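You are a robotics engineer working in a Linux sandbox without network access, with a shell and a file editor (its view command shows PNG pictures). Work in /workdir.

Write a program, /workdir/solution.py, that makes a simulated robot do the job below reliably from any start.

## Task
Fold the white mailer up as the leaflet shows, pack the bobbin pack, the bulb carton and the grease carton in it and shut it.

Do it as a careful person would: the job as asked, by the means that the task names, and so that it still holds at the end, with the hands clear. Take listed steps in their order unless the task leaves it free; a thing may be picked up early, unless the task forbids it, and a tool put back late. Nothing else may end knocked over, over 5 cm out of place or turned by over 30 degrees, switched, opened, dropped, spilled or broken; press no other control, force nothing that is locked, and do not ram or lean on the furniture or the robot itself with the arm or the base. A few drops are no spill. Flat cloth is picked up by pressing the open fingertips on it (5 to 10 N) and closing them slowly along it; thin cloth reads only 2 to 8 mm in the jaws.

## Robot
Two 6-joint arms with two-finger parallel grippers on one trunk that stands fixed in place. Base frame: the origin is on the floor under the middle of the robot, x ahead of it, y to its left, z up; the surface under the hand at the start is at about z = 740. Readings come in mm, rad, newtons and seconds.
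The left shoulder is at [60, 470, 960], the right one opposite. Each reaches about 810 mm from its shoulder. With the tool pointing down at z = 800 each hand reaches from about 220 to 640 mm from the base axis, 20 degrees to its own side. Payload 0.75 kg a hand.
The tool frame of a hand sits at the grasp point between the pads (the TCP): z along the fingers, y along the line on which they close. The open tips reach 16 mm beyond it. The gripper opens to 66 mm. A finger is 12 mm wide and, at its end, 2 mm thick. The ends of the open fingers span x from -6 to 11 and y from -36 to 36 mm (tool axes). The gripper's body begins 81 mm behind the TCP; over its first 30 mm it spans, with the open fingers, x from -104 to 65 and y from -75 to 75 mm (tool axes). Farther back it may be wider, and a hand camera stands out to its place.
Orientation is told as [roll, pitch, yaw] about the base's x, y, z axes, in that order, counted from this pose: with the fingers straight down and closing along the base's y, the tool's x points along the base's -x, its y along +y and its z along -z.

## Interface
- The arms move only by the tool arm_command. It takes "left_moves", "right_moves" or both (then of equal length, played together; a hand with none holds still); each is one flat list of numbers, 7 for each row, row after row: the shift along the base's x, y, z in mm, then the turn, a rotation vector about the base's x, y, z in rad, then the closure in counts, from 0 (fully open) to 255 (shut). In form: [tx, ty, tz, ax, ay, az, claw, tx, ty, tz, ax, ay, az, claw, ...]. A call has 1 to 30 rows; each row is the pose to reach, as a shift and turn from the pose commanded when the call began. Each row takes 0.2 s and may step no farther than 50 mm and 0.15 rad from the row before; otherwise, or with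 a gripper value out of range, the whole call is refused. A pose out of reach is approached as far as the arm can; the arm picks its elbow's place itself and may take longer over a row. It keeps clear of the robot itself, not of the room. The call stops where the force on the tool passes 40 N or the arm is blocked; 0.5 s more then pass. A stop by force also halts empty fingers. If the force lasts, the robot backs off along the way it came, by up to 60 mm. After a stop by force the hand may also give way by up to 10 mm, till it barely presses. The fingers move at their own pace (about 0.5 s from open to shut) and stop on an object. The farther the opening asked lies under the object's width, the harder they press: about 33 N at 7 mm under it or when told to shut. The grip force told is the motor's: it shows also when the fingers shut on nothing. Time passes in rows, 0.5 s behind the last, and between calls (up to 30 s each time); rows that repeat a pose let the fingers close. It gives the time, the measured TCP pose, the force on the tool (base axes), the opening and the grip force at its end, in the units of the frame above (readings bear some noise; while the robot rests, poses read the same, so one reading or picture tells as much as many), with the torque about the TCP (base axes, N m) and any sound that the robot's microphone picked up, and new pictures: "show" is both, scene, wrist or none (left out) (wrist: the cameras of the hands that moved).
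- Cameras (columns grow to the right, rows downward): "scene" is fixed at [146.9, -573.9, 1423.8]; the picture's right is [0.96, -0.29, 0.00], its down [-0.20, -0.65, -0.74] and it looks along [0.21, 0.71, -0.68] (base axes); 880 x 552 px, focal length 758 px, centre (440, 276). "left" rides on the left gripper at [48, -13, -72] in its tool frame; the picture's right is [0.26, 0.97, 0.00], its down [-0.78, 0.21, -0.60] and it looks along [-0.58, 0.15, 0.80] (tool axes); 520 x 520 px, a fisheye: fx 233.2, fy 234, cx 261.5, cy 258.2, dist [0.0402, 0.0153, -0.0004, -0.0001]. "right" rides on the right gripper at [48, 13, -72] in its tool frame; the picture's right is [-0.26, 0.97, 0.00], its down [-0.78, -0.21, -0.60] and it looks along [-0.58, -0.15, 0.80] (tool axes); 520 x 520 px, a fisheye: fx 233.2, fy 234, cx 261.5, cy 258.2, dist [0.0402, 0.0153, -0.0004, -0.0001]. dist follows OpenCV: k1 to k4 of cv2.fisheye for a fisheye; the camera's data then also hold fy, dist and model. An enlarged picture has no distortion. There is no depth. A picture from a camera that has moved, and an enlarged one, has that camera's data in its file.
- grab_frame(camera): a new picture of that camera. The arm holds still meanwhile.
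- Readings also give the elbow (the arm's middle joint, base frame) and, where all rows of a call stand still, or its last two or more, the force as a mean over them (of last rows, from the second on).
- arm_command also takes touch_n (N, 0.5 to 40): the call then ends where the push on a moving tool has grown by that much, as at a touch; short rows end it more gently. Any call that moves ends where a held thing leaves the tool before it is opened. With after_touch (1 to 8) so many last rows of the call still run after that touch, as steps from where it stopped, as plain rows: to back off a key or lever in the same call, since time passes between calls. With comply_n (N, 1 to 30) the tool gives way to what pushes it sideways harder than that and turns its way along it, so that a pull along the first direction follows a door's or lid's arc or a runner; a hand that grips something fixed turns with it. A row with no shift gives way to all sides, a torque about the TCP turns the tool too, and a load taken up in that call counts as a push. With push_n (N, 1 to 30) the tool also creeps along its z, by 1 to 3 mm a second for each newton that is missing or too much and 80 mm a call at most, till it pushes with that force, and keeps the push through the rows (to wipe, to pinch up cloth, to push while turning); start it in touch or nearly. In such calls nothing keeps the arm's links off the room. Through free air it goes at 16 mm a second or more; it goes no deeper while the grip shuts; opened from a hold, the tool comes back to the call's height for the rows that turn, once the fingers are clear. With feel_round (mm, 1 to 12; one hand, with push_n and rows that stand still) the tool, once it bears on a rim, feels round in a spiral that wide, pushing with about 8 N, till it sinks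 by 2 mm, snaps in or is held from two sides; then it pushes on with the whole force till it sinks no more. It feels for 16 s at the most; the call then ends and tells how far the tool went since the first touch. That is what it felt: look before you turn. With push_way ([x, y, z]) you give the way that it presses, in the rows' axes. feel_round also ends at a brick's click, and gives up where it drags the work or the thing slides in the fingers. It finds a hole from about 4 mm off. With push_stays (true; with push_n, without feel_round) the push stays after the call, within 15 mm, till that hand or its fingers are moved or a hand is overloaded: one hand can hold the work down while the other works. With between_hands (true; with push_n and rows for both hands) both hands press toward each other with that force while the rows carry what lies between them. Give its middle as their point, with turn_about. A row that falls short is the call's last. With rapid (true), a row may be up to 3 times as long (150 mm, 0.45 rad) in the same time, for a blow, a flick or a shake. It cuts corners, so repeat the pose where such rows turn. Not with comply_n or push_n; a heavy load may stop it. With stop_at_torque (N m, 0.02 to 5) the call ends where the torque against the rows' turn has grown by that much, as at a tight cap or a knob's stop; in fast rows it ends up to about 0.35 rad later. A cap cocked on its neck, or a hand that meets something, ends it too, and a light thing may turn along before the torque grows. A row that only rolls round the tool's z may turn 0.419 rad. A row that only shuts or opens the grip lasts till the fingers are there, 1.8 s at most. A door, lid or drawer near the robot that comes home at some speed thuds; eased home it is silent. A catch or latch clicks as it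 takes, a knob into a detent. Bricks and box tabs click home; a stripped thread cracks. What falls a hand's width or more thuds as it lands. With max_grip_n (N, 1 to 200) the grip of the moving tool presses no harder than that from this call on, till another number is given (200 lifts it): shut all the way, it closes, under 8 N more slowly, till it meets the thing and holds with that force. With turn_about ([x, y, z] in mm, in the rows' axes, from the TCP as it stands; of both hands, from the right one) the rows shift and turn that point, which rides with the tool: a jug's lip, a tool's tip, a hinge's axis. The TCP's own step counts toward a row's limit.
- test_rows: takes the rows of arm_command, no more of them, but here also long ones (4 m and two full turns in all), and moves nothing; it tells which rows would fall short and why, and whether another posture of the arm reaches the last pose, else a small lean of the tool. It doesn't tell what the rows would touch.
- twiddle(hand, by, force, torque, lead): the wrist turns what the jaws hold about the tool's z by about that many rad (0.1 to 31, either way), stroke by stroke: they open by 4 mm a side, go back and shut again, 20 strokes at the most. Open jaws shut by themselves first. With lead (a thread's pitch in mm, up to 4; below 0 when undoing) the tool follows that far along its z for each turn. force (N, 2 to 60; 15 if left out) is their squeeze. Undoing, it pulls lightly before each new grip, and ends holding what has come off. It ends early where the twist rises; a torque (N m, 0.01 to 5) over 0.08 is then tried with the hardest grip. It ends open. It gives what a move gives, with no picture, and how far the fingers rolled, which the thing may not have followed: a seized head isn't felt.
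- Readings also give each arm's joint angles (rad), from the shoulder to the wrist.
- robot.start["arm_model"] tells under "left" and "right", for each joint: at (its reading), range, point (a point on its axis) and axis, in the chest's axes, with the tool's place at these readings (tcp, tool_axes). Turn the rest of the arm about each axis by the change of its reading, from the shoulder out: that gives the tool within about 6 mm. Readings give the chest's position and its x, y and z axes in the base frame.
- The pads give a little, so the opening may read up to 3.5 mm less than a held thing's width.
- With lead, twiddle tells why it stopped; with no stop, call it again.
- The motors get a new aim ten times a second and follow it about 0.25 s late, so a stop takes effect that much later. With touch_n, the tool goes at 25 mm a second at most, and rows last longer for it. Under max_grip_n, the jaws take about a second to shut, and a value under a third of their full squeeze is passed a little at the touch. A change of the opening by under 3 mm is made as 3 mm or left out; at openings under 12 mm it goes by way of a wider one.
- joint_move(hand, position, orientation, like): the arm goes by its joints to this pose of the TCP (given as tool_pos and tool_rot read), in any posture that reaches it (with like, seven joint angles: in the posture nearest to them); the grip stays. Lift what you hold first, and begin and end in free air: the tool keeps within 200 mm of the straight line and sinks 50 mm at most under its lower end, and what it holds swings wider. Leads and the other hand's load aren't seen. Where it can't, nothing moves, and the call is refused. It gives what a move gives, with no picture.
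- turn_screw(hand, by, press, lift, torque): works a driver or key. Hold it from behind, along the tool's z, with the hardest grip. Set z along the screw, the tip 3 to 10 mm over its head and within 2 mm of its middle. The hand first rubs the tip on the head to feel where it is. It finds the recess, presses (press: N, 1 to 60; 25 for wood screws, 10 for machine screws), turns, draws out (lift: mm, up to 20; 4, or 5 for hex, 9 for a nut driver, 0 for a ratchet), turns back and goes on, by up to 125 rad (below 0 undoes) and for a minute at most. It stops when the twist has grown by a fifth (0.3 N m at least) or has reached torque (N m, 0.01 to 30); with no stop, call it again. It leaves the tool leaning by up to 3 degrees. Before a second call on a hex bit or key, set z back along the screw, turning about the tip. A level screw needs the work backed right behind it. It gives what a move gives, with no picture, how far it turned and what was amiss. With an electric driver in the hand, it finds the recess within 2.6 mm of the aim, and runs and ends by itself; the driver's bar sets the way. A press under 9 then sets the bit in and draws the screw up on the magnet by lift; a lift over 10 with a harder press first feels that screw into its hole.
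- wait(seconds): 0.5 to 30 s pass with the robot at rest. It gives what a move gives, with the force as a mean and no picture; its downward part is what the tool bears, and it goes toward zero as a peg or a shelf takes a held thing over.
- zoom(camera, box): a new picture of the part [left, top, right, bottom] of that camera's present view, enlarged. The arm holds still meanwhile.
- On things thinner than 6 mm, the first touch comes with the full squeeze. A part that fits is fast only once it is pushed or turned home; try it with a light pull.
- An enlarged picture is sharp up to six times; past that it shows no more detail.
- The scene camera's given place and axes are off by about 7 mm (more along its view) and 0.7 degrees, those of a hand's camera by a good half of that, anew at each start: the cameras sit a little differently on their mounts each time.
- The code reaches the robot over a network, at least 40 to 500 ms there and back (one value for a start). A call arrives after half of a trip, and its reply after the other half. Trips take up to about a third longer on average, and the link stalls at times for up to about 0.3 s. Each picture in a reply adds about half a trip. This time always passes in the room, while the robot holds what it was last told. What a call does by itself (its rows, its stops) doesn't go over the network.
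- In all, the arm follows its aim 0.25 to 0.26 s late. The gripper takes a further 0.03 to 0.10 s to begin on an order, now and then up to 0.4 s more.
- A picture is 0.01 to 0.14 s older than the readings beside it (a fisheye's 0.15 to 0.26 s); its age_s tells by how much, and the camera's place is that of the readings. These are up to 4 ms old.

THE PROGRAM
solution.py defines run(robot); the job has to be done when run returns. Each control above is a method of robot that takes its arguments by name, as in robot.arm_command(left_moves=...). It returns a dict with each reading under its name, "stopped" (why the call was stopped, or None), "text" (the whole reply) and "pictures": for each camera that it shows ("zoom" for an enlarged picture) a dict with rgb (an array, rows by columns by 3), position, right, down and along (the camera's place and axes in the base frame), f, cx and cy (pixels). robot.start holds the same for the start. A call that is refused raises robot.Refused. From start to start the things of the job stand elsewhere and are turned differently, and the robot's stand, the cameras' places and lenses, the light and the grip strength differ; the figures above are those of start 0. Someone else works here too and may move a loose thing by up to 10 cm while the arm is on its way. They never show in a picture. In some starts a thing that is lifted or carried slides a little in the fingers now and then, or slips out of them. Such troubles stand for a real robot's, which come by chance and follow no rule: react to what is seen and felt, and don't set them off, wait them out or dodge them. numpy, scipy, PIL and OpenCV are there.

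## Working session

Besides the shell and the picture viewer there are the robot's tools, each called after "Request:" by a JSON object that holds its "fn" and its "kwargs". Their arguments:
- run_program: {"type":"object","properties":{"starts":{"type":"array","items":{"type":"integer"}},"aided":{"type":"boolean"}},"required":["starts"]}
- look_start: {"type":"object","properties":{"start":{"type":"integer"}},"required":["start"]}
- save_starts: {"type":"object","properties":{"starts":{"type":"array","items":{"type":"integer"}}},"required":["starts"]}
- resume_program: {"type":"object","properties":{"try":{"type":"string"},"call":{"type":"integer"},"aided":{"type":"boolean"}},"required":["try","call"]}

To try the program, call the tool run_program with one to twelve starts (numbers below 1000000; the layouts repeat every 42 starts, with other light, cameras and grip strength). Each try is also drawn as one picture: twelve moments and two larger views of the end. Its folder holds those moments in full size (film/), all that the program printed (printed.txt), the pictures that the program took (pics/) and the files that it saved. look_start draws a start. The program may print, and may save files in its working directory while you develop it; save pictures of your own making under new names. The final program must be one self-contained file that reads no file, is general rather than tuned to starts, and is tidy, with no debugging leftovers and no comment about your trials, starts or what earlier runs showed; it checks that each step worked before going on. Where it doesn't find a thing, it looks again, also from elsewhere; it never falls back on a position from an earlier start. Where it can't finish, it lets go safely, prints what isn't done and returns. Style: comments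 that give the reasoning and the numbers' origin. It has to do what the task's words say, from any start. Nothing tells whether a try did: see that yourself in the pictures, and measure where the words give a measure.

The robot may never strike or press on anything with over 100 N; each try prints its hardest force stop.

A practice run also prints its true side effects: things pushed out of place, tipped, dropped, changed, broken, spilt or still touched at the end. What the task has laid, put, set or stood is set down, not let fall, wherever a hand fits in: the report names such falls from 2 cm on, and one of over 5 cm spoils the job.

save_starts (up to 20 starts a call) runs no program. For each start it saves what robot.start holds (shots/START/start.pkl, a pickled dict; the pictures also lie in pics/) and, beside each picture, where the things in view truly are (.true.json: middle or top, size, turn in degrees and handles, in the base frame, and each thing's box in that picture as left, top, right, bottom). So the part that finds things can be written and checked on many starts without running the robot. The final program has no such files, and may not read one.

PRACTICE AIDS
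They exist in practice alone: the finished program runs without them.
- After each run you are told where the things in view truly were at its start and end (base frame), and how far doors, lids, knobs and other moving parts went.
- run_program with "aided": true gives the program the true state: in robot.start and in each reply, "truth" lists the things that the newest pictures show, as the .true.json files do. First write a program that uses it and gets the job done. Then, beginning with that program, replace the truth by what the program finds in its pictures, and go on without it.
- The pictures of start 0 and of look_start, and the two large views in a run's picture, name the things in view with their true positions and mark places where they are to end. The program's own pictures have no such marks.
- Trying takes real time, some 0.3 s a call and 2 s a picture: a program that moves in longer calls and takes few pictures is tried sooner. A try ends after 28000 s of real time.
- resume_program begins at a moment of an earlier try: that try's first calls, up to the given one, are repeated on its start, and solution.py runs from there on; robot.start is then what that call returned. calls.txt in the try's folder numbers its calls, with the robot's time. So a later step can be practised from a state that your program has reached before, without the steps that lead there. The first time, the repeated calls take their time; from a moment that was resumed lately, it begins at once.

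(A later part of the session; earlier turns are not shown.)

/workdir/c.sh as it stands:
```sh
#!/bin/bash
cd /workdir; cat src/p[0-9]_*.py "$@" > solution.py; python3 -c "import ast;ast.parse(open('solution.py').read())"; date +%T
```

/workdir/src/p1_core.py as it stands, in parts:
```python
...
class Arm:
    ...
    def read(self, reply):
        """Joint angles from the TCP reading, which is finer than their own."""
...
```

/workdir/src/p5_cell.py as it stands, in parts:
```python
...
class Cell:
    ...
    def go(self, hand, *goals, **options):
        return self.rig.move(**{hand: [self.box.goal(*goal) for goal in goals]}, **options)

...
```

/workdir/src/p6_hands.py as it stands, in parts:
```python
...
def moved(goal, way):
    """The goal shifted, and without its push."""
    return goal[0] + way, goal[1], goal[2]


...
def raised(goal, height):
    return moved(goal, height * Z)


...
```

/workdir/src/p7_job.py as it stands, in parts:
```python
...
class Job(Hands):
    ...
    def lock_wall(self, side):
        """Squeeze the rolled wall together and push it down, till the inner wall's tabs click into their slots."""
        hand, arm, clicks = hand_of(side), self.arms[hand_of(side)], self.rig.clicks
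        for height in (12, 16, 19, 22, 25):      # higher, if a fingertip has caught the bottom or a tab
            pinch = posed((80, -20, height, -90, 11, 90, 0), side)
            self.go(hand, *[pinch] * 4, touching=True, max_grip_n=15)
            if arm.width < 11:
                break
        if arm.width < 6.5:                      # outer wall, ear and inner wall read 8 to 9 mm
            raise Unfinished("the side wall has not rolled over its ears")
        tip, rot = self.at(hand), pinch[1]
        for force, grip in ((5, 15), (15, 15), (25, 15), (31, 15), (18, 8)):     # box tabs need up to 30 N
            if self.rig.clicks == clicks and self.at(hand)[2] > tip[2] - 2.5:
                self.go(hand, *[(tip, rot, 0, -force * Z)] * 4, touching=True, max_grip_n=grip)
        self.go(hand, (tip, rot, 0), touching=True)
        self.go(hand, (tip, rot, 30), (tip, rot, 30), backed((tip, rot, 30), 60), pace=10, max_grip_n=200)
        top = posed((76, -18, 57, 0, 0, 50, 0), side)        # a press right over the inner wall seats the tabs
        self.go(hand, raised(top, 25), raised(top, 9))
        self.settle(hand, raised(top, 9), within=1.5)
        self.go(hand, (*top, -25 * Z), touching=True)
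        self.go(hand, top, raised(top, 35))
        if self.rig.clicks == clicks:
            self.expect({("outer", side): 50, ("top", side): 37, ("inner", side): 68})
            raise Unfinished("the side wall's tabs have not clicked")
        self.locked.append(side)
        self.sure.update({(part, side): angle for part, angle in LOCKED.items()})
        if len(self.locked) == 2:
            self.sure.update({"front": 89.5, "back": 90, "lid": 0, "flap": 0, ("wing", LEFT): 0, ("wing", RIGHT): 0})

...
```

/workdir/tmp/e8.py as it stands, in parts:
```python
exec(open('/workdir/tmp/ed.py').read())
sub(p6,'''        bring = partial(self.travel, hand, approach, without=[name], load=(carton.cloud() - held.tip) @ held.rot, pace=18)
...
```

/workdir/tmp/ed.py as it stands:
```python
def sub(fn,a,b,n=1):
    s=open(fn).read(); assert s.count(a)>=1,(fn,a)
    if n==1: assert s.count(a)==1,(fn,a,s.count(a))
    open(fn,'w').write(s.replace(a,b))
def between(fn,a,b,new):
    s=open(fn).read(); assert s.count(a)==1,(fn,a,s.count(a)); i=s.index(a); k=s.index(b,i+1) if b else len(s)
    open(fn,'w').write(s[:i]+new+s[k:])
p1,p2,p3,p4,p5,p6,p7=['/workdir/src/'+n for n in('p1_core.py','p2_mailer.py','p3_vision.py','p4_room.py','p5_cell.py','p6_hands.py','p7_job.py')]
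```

```bash
cd /workdir && grep -h "PRINT Trying" runs/0[89]*/log.txt runs/10*/log.txt | sed 's/^[0-9]* PRINT //; s/[0-9]\+/N/g' | sort | uniq -c | sort -rn; cat > tmp/e9.py <<'EOF'
exec(open('/workdir/tmp/ed.py').read())
sub(p7,'''        self.go(hand, top, raised(top, 35))
''','''        self.go(hand, top, raised(top, 20), moved(top, (0, -25, 40)))       # away from the lid, to have room to turn
''')
EOF
python3 tmp/e9.py; (timeout 500 python3 tmp/dry.py 3 20 30 > tmp/d1.txt &) ; timeout 500 python3 tmp/dry.py 4 6 13; sleep 12; cat tmp/d1.txt
```

```text
     15 Trying again: the mailer does not look as it should.
      5 Trying again: the lid panel stands at N degrees only.
      3 Trying again: the side wall's tabs have not clicked.
      3 Trying again: the left arm's joints do not allow the pose at [N. N. N.].
      3 Trying again: the bulb carton is not packed.
      3 Trying again: a move was refused (row N steps farther than a row can; nothing moved).
      2 Trying again: the mailer is not in sight.
      2 Trying again: the mailer has moved.
      1 Trying again: the tuck flap is not between the fingers.
      1 Trying again: the right wing panel stands at N degrees only.
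      1 Trying again: a move was cut short (stopped in row N (left hand): the force on the tool passed its limit a).
4 299 43s  | 1:put:l lim7 5:press_back_wall:l lim7 8:lock_wall:r room-6 9:lock_wall:l room-5 13:fold_wing:r lim7 16:tuck:l lim5
6 298 34s  | 1:pick:r lim3 1:put:r lim5 5:press_back_wall:l lim8 8:lock_wall:r room-4 9:lock_wall:l room-7 11:pick:r lim7 11:put:r lim7 13:fold_wing:r lim8 16:tuck:l lim6
13 289 33s  | 1:pick:r lim4 1:put:r lim7 3:nip_front_wall:l lim9 5:press_back_wall:l lim5 8:lock_wall:r room-4 9:lock_wall:l room-7 12:pick:r lim5 12:pick:r span6 12:put:r lim8 13:fold_wing:r lim7 16:tuck:l lim5
3 302 54s  | 1:pick:r lim7 1:put:r lim2 1:haul:r lim9 1:put:l lim6 3:nip_front_wall:l lim9 5:press_back_wall:l lim7 8:lock_wall:r room-4 9:lock_wall:l room-6 10:pick:r lim2 13:fold_wing:r lim6 16:tuck:l lim4
20 299 45s  | 1:put:l lim9 5:press_back_wall:l lim9 8:lock_wall:r room-6 9:lock_wall:l room-3 13:fold_wing:r lim7 16:tuck:l lim6 16:tuck:r room-5
```

```bash
cd /workdir && ./c.sh && cp solution.py tmp/final_v2.py
```

```text
16:44:51
```

Request:
{"fn": "run_program", "kwargs": {"starts": [76,80,45,49,54,78]}}

```text
start 76: the program ran to its end; ended at 1835 s after 644 calls; force stops 0; side effects: none; picture: runs/103_start76/film.png
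truly, at the start (base frame, mm): white mailer middle [300.0, 137.0, 741.0], turned -80.0 degrees; bobbin pack middle [437.0, -136.0, 748.0], turned -49.0 degrees; white mailer inside top [304.0, 137.0, 743.0], turned -80.0 degrees; bulb carton middle [300.0, -140.0, 753.0], turned 118.0 degrees; grease carton middle [501.0, -293.0, 750.0], turned -66.0 degrees; white mailer back wall middle [380.0, 150.0, 741.0], turned to -0.0 degrees (shut 90.0, open 0.0); white mailer right outer wall middle [319.0, 28.0, 741.0], turned to -0.0 degrees (shut 90.0, open 0.0); white mailer right back ear middle [396.0, 48.0, 741.0], turned to 0.0 degrees (shut 90.0, open 0.0); white mailer right wall top middle [324.0, -1.0, 741.0], turned to 0.0 degrees (shut 90.0, open 0.0); white mailer front wall middle [221.0, 123.0, 741.0], turned to 0.0 degrees (shut 90.0, open 0.0); white mailer right front ear middle [240.0, 21.0, 741.0], turned to -0.0 degrees (shut 90.0, open 0.0); white mailer lid middle [458.0, 163.0, 741.0], turned to -0.0 degrees (shut 90.0, open 0.0); white mailer right inner wall middle [329.0, -30.0, 741.0], turned to 0.0 degrees (shut 90.0, open 0.0); white mailer right lid wing middle [474.0, 73.0, 741.0], turned to 0.0 degrees (shut 90.0, open 0.0); white mailer left back ear middle [361.0, 252.0, 741.0], turned to 0.0 degrees (shut 90.0, open 0.0); white mailer left outer wall middle [282.0, 245.0, 741.0], turned to -0.0 degrees (shut 90.0, open 0.0)
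truly, at the end (base frame, mm): white mailer middle [361.0, 25.0, 741.0], turned -85.0 degrees; bobbin pack middle [361.0, 73.0, 751.0], turned -87.0 degrees; grease carton middle [366.0, 15.0, 753.0], turned 96.0 degrees; white mailer right wall top middle [368.0, -55.0, 795.0], turned to 87.4 degrees (shut 90.0, open 0.0); white mailer right lid wing middle [365.0, -47.0, 795.0], turned to 88.2 degrees (shut 90.0, open 0.0); white mailer right outer wall middle [368.0, -58.0, 768.0], turned to 89.5 degrees (shut 90.0, open 0.0); white mailer tuck flap middle [314.0, 21.0, 808.0], turned to 101.4 degrees (shut 90.0, open 0.0); white mailer left wall top middle [354.0, 105.0, 795.0], turned to 82.5 degrees (shut 90.0, open 0.0); white mailer lid middle [366.0, 26.0, 813.0], turned to 69.5 degrees (shut 90.0, open 0.0); white mailer left lid wing middle [352.0, 97.0, 795.0], turned to 90.0 degrees (shut 90.0, open 0.0); white mailer left outer wall middle [354.0, 108.0, 768.0], turned to 89.5 degrees (shut 90.0, open 0.0); white mailer left inner wall middle [355.0, 101.0, 769.0], turned to 96.7 degrees (shut 90.0, open 0.0); white mailer front wall middle [307.0, 20.0, 768.0], turned to 89.5 degrees (shut 90.0, open 0.0); white mailer back wall middle [415.0, 30.0, 768.0], turned to 90.0 degrees (shut 90.0, open 0.0)
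truly, parts that move: white mailer back wall turns from 90 (shut) to 0 (open) degrees: -0 at the start, -0 to 147.1 on the way, 90 at the end; white mailer right outer wall turns from 90 (shut) to 0 (open) degrees: -0 at the start, -0.2 to 90.5 on the way, 89.5 at the end; white mailer right back ear turns from 90 (shut) to 0 (open) degrees: 0 at the start, -26 to 146 on the way, 89.5 at the end; white mailer right wall top turns from 90 (shut) to 0 (open) degrees: 0 at the start, -1 to 91.2 on the way, 87.4 at the end; white mailer front wall turns from 90 (shut) to 0 (open) degrees: 0 at the start, 0 to 145.7 on the way, 89.5 at the end; white mailer right front ear turns from 90 (shut) to 0 (open) degrees: -0 at the start, -20.9 to 140.7 on the way, 89.5 at the end; white mailer lid turns from 90 (shut) to 0 (open) degrees: -0 at the start, -1.9 to 71.2 on the way, 69.5 at the end; white mailer right inner wall turns from 90 (shut) to 0 (open) degrees: 0 at the start, 0 to 108.7 on the way, 91.8 at the end
Trying again: the lid panel stands at 69 degrees only.
Trying again: the lid panel stands at 71 degrees only.
Trying again: the lid panel stands at 70 degrees only.
Stopped: the lid panel stands at 71 degrees only. Not done: shutting the lid.

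start 80: the program ran to its end; ended at 2160 s after 766 calls; force stops 0; side effects: none; picture: runs/103_start80/film.png
truly, at the start (base frame, mm): white mailer middle [418.0, 329.0, 741.0], turned -56.0 degrees; bobbin pack middle [352.0, 38.0, 748.0], turned 165.0 degrees; white mailer inside top [421.0, 331.0, 743.0], turned -56.0 degrees; bulb carton middle [636.0, 122.0, 753.0], turned -63.0 degrees; grease carton middle [400.0, -59.0, 750.0], turned 175.0 degrees; white mailer front wall middle [352.0, 284.0, 741.0], turned to 0.0 degrees (shut 90.0, open 0.0); white mailer left front ear middle [294.0, 370.0, 741.0], turned to -0.0 degrees (shut 90.0, open 0.0); white mailer left outer wall middle [356.0, 420.0, 741.0], turned to -0.0 degrees (shut 90.0, open 0.0); white mailer left wall top middle [339.0, 444.0, 741.0], turned to 0.0 degrees (shut 90.0, open 0.0); white mailer back wall middle [485.0, 374.0, 741.0], turned to -0.0 degrees (shut 90.0, open 0.0); white mailer left inner wall middle [323.0, 468.0, 741.0], turned to 0.0 degrees (shut 90.0, open 0.0); white mailer left back ear middle [425.0, 459.0, 741.0], turned to 0.0 degrees (shut 90.0, open 0.0); white mailer right front ear middle [411.0, 199.0, 741.0], turned to -0.0 degrees (shut 90.0, open 0.0); white mailer right outer wall middle [480.0, 238.0, 741.0], turned to -0.0 degrees (shut 90.0, open 0.0); white mailer right wall top middle [497.0, 213.0, 741.0], turned to 0.0 degrees (shut 90.0, open 0.0); white mailer right back ear middle [542.0, 288.0, 741.0], turned to 0.0 degrees (shut 90.0, open 0.0)
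truly, at the end (base frame, mm): white mailer middle [365.0, 33.0, 741.0], turned -84.0 degrees; grease carton middle [375.0, 27.0, 753.0], turned -85.0 degrees; white mailer right wall top middle [373.0, -47.0, 795.0], turned to 88.3 degrees (shut 90.0, open 0.0); white mailer right lid wing middle [370.0, -39.0, 786.0], turned to 89.4 degrees (shut 90.0, open 0.0); white mailer right outer wall middle [373.0, -50.0, 768.0], turned to 89.5 degrees (shut 90.0, open 0.0); white mailer left wall top middle [357.0, 113.0, 795.0], turned to 86.8 degrees (shut 90.0, open 0.0); white mailer left outer wall middle [356.0, 116.0, 768.0], turned to 89.5 degrees (shut 90.0, open 0.0); white mailer left lid wing middle [356.0, 104.0, 786.0], turned to 89.9 degrees (shut 90.0, open 0.0); white mailer left inner wall middle [357.0, 109.0, 769.0], turned to 92.4 degrees (shut 90.0, open 0.0); white mailer tuck flap middle [315.0, 28.0, 791.0], turned to 97.3 degrees (shut 90.0, open 0.0); white mailer lid middle [367.0, 33.0, 804.0], turned to 79.7 degrees (shut 90.0, open 0.0); white mailer front wall middle [311.0, 28.0, 768.0], turned to 89.6 degrees (shut 90.0, open 0.0); white mailer back wall middle [419.0, 38.0, 768.0], turned to 89.6 degrees (shut 90.0, open 0.0)
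truly, parts that move: white mailer front wall turns from 90 (shut) to 0 (open) degrees: 0 at the start, 0 to 146.2 on the way, 89.6 at the end; white mailer left front ear turns from 90 (shut) to 0 (open) degrees: -0 at the start, -22.5 to 144.1 on the way, 89.5 at the end; white mailer left outer wall turns from 90 (shut) to 0 (open) degrees: -0 at the start, -0.2 to 90.5 on the way, 89.5 at the end; white mailer left wall top turns from 90 (shut) to 0 (open) degrees: 0 at the start, 0 to 99 on the way, 86.8 at the end; white mailer back wall turns from 90 (shut) to 0 (open) degrees: -0 at the start, -0 to 148.3 on the way, 89.6 at the end; white mailer left inner wall turns from 90 (shut) to 0 (open) degrees: 0 at the start, 0 to 109.5 on the way, 92.4 at the end; white mailer left back ear turns from 90 (shut) to 0 (open) degrees: 0 at the start, -28.1 to 141.9 on the way, 89.5 at the end; white mailer right front ear turns from 90 (shut) to 0 (open) degrees: -0 at the start, -22.5 to 139.6 on the way, 89.5 at the end
Trying again: the lid panel stands at 78 degrees only.
Trying again: the lid panel stands at 77 degrees only.
Trying again: the lid panel stands at 77 degrees only.
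Stopped: the lid panel stands at 78 degrees only. Not done: shutting the lid.

start 45: the program ran to its end; ended at 2060 s after 711 calls; force stops 0; side effects: none; picture: runs/103_start45/film.png
truly, at the start (base frame, mm): white mailer middle [432.0, 289.0, 741.0], turned -109.0 degrees; bobbin pack middle [311.0, -22.0, 748.0], turned -13.0 degrees; white mailer inside top [436.0, 288.0, 743.0], turned -109.0 degrees; bulb carton middle [613.0, -46.0, 753.0], turned 23.0 degrees; grease carton middle [428.0, -44.0, 750.0], turned -49.0 degrees; white mailer back wall middle [509.0, 263.0, 741.0], turned to -0.0 degrees (shut 90.0, open 0.0); white mailer left outer wall middle [468.0, 393.0, 741.0], turned to -0.0 degrees (shut 90.0, open 0.0); white mailer left back ear middle [541.0, 361.0, 741.0], turned to 0.0 degrees (shut 90.0, open 0.0); white mailer front wall middle [357.0, 315.0, 741.0], turned to 0.0 degrees (shut 90.0, open 0.0); white mailer left wall top middle [478.0, 421.0, 741.0], turned to 0.0 degrees (shut 90.0, open 0.0); white mailer left front ear middle [391.0, 412.0, 741.0], turned to -0.0 degrees (shut 90.0, open 0.0); white mailer left inner wall middle [487.0, 449.0, 741.0], turned to 0.0 degrees (shut 90.0, open 0.0); white mailer right outer wall middle [397.0, 185.0, 741.0], turned to -0.0 degrees (shut 90.0, open 0.0); white mailer right inner wall middle [377.0, 129.0, 741.0], turned to 0.0 degrees (shut 90.0, open 0.0); white mailer lid middle [583.0, 237.0, 741.0], turned to -0.0 degrees (shut 90.0, open 0.0); white mailer right back ear middle [474.0, 165.0, 741.0], turned to 0.0 degrees (shut 90.0, open 0.0)
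truly, at the end (base frame, mm): white mailer middle [368.0, 29.0, 741.0], turned -83.0 degrees; grease carton middle [376.0, 21.0, 753.0], turned 96.0 degrees; white mailer right wall top middle [379.0, -50.0, 795.0], turned to 87.7 degrees (shut 90.0, open 0.0); white mailer right lid wing middle [376.0, -43.0, 785.0], turned to 88.8 degrees (shut 90.0, open 0.0); white mailer right outer wall middle [379.0, -53.0, 768.0], turned to 89.5 degrees (shut 90.0, open 0.0); white mailer left wall top middle [358.0, 109.0, 795.0], turned to 85.8 degrees (shut 90.0, open 0.0); white mailer tuck flap middle [319.0, 23.0, 791.0], turned to 97.2 degrees (shut 90.0, open 0.0); white mailer lid middle [371.0, 30.0, 804.0], turned to 79.9 degrees (shut 90.0, open 0.0); white mailer left outer wall middle [358.0, 112.0, 768.0], turned to 89.5 degrees (shut 90.0, open 0.0); white mailer left lid wing middle [358.0, 101.0, 785.0], turned to 88.5 degrees (shut 90.0, open 0.0); white mailer left inner wall middle [359.0, 105.0, 769.0], turned to 93.4 degrees (shut 90.0, open 0.0); white mailer front wall middle [315.0, 23.0, 768.0], turned to 89.6 degrees (shut 90.0, open 0.0); white mailer back wall middle [422.0, 36.0, 768.0], turned to 89.6 degrees (shut 90.0, open 0.0)
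truly, parts that move: white mailer back wall turns from 90 (shut) to 0 (open) degrees: -0 at the start, -0 to 148.1 on the way, 89.6 at the end; white mailer left outer wall turns from 90 (shut) to 0 (open) degrees: -0 at the start, -0.1 to 90.5 on the way, 89.5 at the end; white mailer left back ear turns from 90 (shut) to 0 (open) degrees: 0 at the start, -27.8 to 141.9 on the way, 89.5 at the end; white mailer front wall turns from 90 (shut) to 0 (open) degrees: 0 at the start, 0 to 146 on the way, 89.6 at the end; white mailer left wall top turns from 90 (shut) to 0 (open) degrees: 0 at the start, 0 to 99.1 on the way, 85.8 at the end; white mailer left front ear turns from 90 (shut) to 0 (open) degrees: -0 at the start, -21.8 to 144.6 on the way, 89.5 at the end; white mailer left inner wall turns from 90 (shut) to 0 (open) degrees: 0 at the start, -0.1 to 109 on the way, 93.4 at the end; white mailer right outer wall turns from 90 (shut) to 0 (open) degrees: -0 at the start, -0.2 to 90.4 on the way, 89.5 at the end
Trying again: the lid panel stands at 79 degrees only.
Trying again: the lid panel stands at 77 degrees only.
Trying again: the lid panel stands at 78 degrees only.
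Stopped: the lid panel stands at 78 degrees only. Not done: shutting the lid.

start 49: the program ran to its end; ended at 1840 s after 673 calls; force stops 0; side effects: none; picture: runs/103_start49/film.png
truly, at the start (base frame, mm): white mailer middle [271.0, 106.0, 741.0], turned -97.0 degrees; bobbin pack middle [364.0, -94.0, 748.0], turned -23.0 degrees; white mailer inside top [275.0, 106.0, 743.0], turned -97.0 degrees; bulb carton middle [394.0, -213.0, 753.0], turned 151.0 degrees; grease carton middle [488.0, -253.0, 750.0], turned -67.0 degrees; white mailer back wall middle [351.0, 96.0, 741.0], turned to -0.0 degrees (shut 90.0, open 0.0); white mailer right back ear middle [336.0, -6.0, 741.0], turned to 0.0 degrees (shut 90.0, open 0.0); white mailer lid middle [429.0, 86.0, 741.0], turned to -0.0 degrees (shut 90.0, open 0.0); white mailer right lid wing middle [418.0, -4.0, 741.0], turned to 0.0 degrees (shut 90.0, open 0.0); white mailer right outer wall middle [257.0, -3.0, 741.0], turned to -0.0 degrees (shut 90.0, open 0.0); white mailer left back ear middle [362.0, 199.0, 741.0], turned to 0.0 degrees (shut 90.0, open 0.0); white mailer right wall top middle [253.0, -32.0, 741.0], turned to 0.0 degrees (shut 90.0, open 0.0); white mailer left lid wing middle [441.0, 177.0, 741.0], turned to 0.0 degrees (shut 90.0, open 0.0); white mailer left outer wall middle [284.0, 216.0, 741.0], turned to -0.0 degrees (shut 90.0, open 0.0); white mailer front wall middle [191.0, 116.0, 741.0], turned to 0.0 degrees (shut 90.0, open 0.0); white mailer tuck flap middle [503.0, 77.0, 741.0], turned to -0.0 degrees (shut 90.0, open 0.0)
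truly, at the end (base frame, mm): white mailer middle [362.0, 34.0, 741.0], turned -85.0 degrees; bobbin pack middle [365.0, 76.0, 751.0], turned -88.0 degrees; grease carton middle [364.0, 20.0, 753.0], turned 96.0 degrees; white mailer right wall top middle [369.0, -46.0, 795.0], turned to 85.6 degrees (shut 90.0, open 0.0); white mailer right lid wing middle [366.0, -39.0, 795.0], turned to 88.4 degrees (shut 90.0, open 0.0); white mailer right outer wall middle [369.0, -49.0, 768.0], turned to 89.5 degrees (shut 90.0, open 0.0); white mailer right inner wall middle [369.0, -42.0, 769.0], turned to 93.6 degrees (shut 90.0, open 0.0); white mailer left wall top middle [356.0, 114.0, 795.0], turned to 88.1 degrees (shut 90.0, open 0.0); white mailer left lid wing middle [354.0, 105.0, 795.0], turned to 90.3 degrees (shut 90.0, open 0.0); white mailer tuck flap middle [315.0, 30.0, 807.0], turned to 101.1 degrees (shut 90.0, open 0.0); white mailer left outer wall middle [356.0, 117.0, 768.0], turned to 89.5 degrees (shut 90.0, open 0.0); white mailer lid middle [367.0, 34.0, 812.0], turned to 70.4 degrees (shut 90.0, open 0.0); white mailer left inner wall middle [356.0, 110.0, 769.0], turned to 91.2 degrees (shut 90.0, open 0.0); white mailer front wall middle [308.0, 29.0, 768.0], turned to 89.5 degrees (shut 90.0, open 0.0); white mailer back wall middle [416.0, 38.0, 768.0], turned to 89.9 degrees (shut 90.0, open 0.0); mailer leaflet middle [664.0, 139.0, 873.0], turned -97.0 degrees
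truly, parts that move: white mailer back wall turns from 90 (shut) to 0 (open) degrees: -0 at the start, -0.1 to 146.7 on the way, 89.9 at the end; white mailer right back ear turns from 90 (shut) to 0 (open) degrees: 0 at the start, -24.8 to 145.5 on the way, 89.5 at the end; white mailer lid turns from 90 (shut) to 0 (open) degrees: -0 at the start, -1.2 to 71.5 on the way, 70.4 at the end; white mailer right lid wing turns from 90 (shut) to 0 (open) degrees: 0 at the start, -0.2 to 149.1 on the way, 88.4 at the end; white mailer right outer wall turns from 90 (shut) to 0 (open) degrees: -0 at the start, -0.2 to 90.5 on the way, 89.5 at the end; white mailer left back ear turns from 90 (shut) to 0 (open) degrees: 0 at the start, -24.8 to 142.7 on the way, 89.5 at the end; white mailer right wall top turns from 90 (shut) to 0 (open) degrees: 0 at the start, -1.1 to 88.2 on the way, 85.6 at the end; white mailer left lid wing turns from 90 (shut) to 0 (open) degrees: 0 at the start, -15.6 to 151.4 on the way, 90.3 at the end
Trying again: the lid panel stands at 70 degrees only.
Trying again: the lid panel stands at 70 degrees only.
Trying again: the lid panel stands at 71 degrees only.
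Stopped: the lid panel stands at 71 degrees only. Not done: shutting the lid.

start 54: the program ran to its end; ended at 1972 s after 707 calls; force stops 0; side effects: none; picture: runs/103_start54/film.png
truly, at the start (base frame, mm): white mailer middle [339.0, 206.0, 741.0], turned -31.0 degrees; bobbin pack middle [461.0, -37.0, 748.0], turned -57.0 degrees; white mailer inside top [341.0, 210.0, 743.0], turned -31.0 degrees; bulb carton middle [543.0, -159.0, 753.0], turned 113.0 degrees; grease carton middle [363.0, -142.0, 750.0], turned -121.0 degrees; white mailer back wall middle [380.0, 276.0, 741.0], turned to -0.0 degrees (shut 90.0, open 0.0); white mailer right outer wall middle [433.0, 150.0, 741.0], turned to -0.0 degrees (shut 90.0, open 0.0); white mailer front wall middle [298.0, 137.0, 741.0], turned to 0.0 degrees (shut 90.0, open 0.0); white mailer right back ear middle [468.0, 222.0, 741.0], turned to 0.0 degrees (shut 90.0, open 0.0); white mailer right front ear middle [388.0, 86.0, 741.0], turned to -0.0 degrees (shut 90.0, open 0.0); white mailer left outer wall middle [244.0, 262.0, 741.0], turned to -0.0 degrees (shut 90.0, open 0.0); white mailer right wall top middle [459.0, 135.0, 741.0], turned to 0.0 degrees (shut 90.0, open 0.0); white mailer left back ear middle [290.0, 327.0, 741.0], turned to 0.0 degrees (shut 90.0, open 0.0); white mailer lid middle [420.0, 344.0, 741.0], turned to -0.0 degrees (shut 90.0, open 0.0); white mailer left front ear middle [209.0, 191.0, 741.0], turned to -0.0 degrees (shut 90.0, open 0.0); white mailer left wall top middle [218.0, 277.0, 741.0], turned to 0.0 degrees (shut 90.0, open 0.0)
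truly, at the end (base frame, mm): white mailer middle [366.0, 26.0, 741.0], turned -85.0 degrees; grease carton middle [371.0, 17.0, 753.0], turned -85.0 degrees; white mailer right wall top middle [372.0, -54.0, 795.0], turned to 87.3 degrees (shut 90.0, open 0.0); white mailer right lid wing middle [370.0, -46.0, 786.0], turned to 88.9 degrees (shut 90.0, open 0.0); white mailer right outer wall middle [373.0, -57.0, 768.0], turned to 89.5 degrees (shut 90.0, open 0.0); white mailer left wall top middle [359.0, 106.0, 795.0], turned to 87.2 degrees (shut 90.0, open 0.0); white mailer left outer wall middle [359.0, 110.0, 768.0], turned to 89.5 degrees (shut 90.0, open 0.0); white mailer left lid wing middle [358.0, 98.0, 786.0], turned to 88.6 degrees (shut 90.0, open 0.0); white mailer lid middle [368.0, 27.0, 804.0], turned to 79.3 degrees (shut 90.0, open 0.0); white mailer tuck flap middle [316.0, 22.0, 791.0], turned to 97.7 degrees (shut 90.0, open 0.0); white mailer left inner wall middle [360.0, 102.0, 769.0], turned to 92.0 degrees (shut 90.0, open 0.0); white mailer front wall middle [312.0, 22.0, 768.0], turned to 89.6 degrees (shut 90.0, open 0.0); white mailer back wall middle [420.0, 31.0, 768.0], turned to 90.0 degrees (shut 90.0, open 0.0)
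truly, parts that move: white mailer back wall turns from 90 (shut) to 0 (open) degrees: -0 at the start, -0.1 to 148.1 on the way, 90 at the end; white mailer right outer wall turns from 90 (shut) to 0 (open) degrees: -0 at the start, -0.2 to 90.4 on the way, 89.5 at the end; white mailer front wall turns from 90 (shut) to 0 (open) degrees: 0 at the start, 0 to 145.4 on the way, 89.6 at the end; white mailer right back ear turns from 90 (shut) to 0 (open) degrees: 0 at the start, -27.8 to 144.6 on the way, 89.5 at the end; white mailer right front ear turns from 90 (shut) to 0 (open) degrees: -0 at the start, -20.1 to 140.8 on the way, 89.5 at the end; white mailer left outer wall turns from 90 (shut) to 0 (open) degrees: -0 at the start, -0.2 to 90.5 on the way, 89.5 at the end; white mailer right wall top turns from 90 (shut) to 0 (open) degrees: 0 at the start, -1 to 96.7 on the way, 87.3 at the end; white mailer left back ear turns from 90 (shut) to 0 (open) degrees: 0 at the start, -27.8 to 139.9 on the way, 89.5 at the end
Trying again: the lid panel stands at 78 degrees only.
Trying again: the lid panel stands at 80 degrees only.
Trying again: the lid panel stands at 79 degrees only.
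Stopped: the lid panel stands at 79 degrees only. Not done: shutting the lid.

start 78: the program ran to its end; ended at 1890 s after 703 calls; force stops 0; side effects: none; picture: runs/103_start78/film.png
truly, at the start (base frame, mm): white mailer middle [435.0, 228.0, 741.0], turned -148.0 degrees; bobbin pack middle [334.0, -81.0, 748.0], turned 15.0 degrees; white mailer inside top [437.0, 224.0, 743.0], turned -148.0 degrees; bulb carton middle [324.0, -190.0, 753.0], turned -64.0 degrees; grease carton middle [589.0, -132.0, 750.0], turned 13.0 degrees; white mailer right front ear middle [305.0, 240.0, 741.0], turned to -0.0 degrees (shut 90.0, open 0.0); white mailer right outer wall middle [342.0, 170.0, 741.0], turned to -0.0 degrees (shut 90.0, open 0.0); white mailer front wall middle [393.0, 296.0, 741.0], turned to 0.0 degrees (shut 90.0, open 0.0); white mailer right wall top middle [316.0, 154.0, 741.0], turned to 0.0 degrees (shut 90.0, open 0.0); white mailer right inner wall middle [291.0, 139.0, 741.0], turned to 0.0 degrees (shut 90.0, open 0.0); white mailer right lid wing middle [442.0, 43.0, 741.0], turned to 0.0 degrees (shut 90.0, open 0.0); white mailer right back ear middle [389.0, 106.0, 741.0], turned to 0.0 degrees (shut 90.0, open 0.0); white mailer back wall middle [478.0, 159.0, 741.0], turned to -0.0 degrees (shut 90.0, open 0.0); white mailer left front ear middle [481.0, 349.0, 741.0], turned to -0.0 degrees (shut 90.0, open 0.0); white mailer left outer wall middle [528.0, 286.0, 741.0], turned to -0.0 degrees (shut 90.0, open 0.0); white mailer left wall top middle [554.0, 301.0, 741.0], turned to 0.0 degrees (shut 90.0, open 0.0)
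truly, at the end (base frame, mm): white mailer middle [370.0, 27.0, 741.0], turned -84.0 degrees; grease carton middle [377.0, 17.0, 753.0], turned 96.0 degrees; white mailer right wall top middle [378.0, -52.0, 795.0], turned to 84.0 degrees (shut 90.0, open 0.0); white mailer right lid wing middle [375.0, -44.0, 785.0], turned to 90.0 degrees (shut 90.0, open 0.0); white mailer right outer wall middle [379.0, -56.0, 768.0], turned to 89.5 degrees (shut 90.0, open 0.0); white mailer left wall top middle [362.0, 107.0, 795.0], turned to 86.2 degrees (shut 90.0, open 0.0); white mailer left outer wall middle [362.0, 111.0, 768.0], turned to 89.5 degrees (shut 90.0, open 0.0); white mailer left lid wing middle [360.0, 99.0, 785.0], turned to 88.7 degrees (shut 90.0, open 0.0); white mailer tuck flap middle [320.0, 22.0, 791.0], turned to 98.2 degrees (shut 90.0, open 0.0); white mailer lid middle [372.0, 28.0, 804.0], turned to 79.0 degrees (shut 90.0, open 0.0); white mailer front wall middle [316.0, 22.0, 768.0], turned to 89.6 degrees (shut 90.0, open 0.0); white mailer back wall middle [424.0, 33.0, 768.0], turned to 90.4 degrees (shut 90.0, open 0.0)
truly, parts that move: white mailer right front ear turns from 90 (shut) to 0 (open) degrees: -0 at the start, -20.7 to 137.5 on the way, 89.5 at the end; white mailer right outer wall turns from 90 (shut) to 0 (open) degrees: -0 at the start, -0.2 to 90.5 on the way, 89.5 at the end; white mailer front wall turns from 90 (shut) to 0 (open) degrees: 0 at the start, 0 to 145.6 on the way, 89.6 at the end; white mailer right wall top turns from 90 (shut) to 0 (open) degrees: 0 at the start, -1.1 to 89.8 on the way, 84 at the end; white mailer right inner wall turns from 90 (shut) to 0 (open) degrees: 0 at the start, 0 to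 109.7 on the way, 95.2 at the end; white mailer right lid wing turns from 90 (shut) to 0 (open) degrees: 0 at the start, 0 to 152.3 on the way, 90 at the end; white mailer right back ear turns from 90 (shut) to 0 (open) degrees: 0 at the start, -27.8 to 144.8 on the way, 89.5 at the end; white mailer back wall turns from 90 (shut) to 0 (open) degrees: -0 at the start, -0 to 147.7 on the way, 90.4 at the end
Trying again: the lid panel stands at 78 degrees only.
Trying again: the lid panel stands at 77 degrees only.
Trying again: the lid panel stands at 78 degrees only.
Stopped: the lid panel stands at 78 degrees only. Not done: shutting the lid.
```

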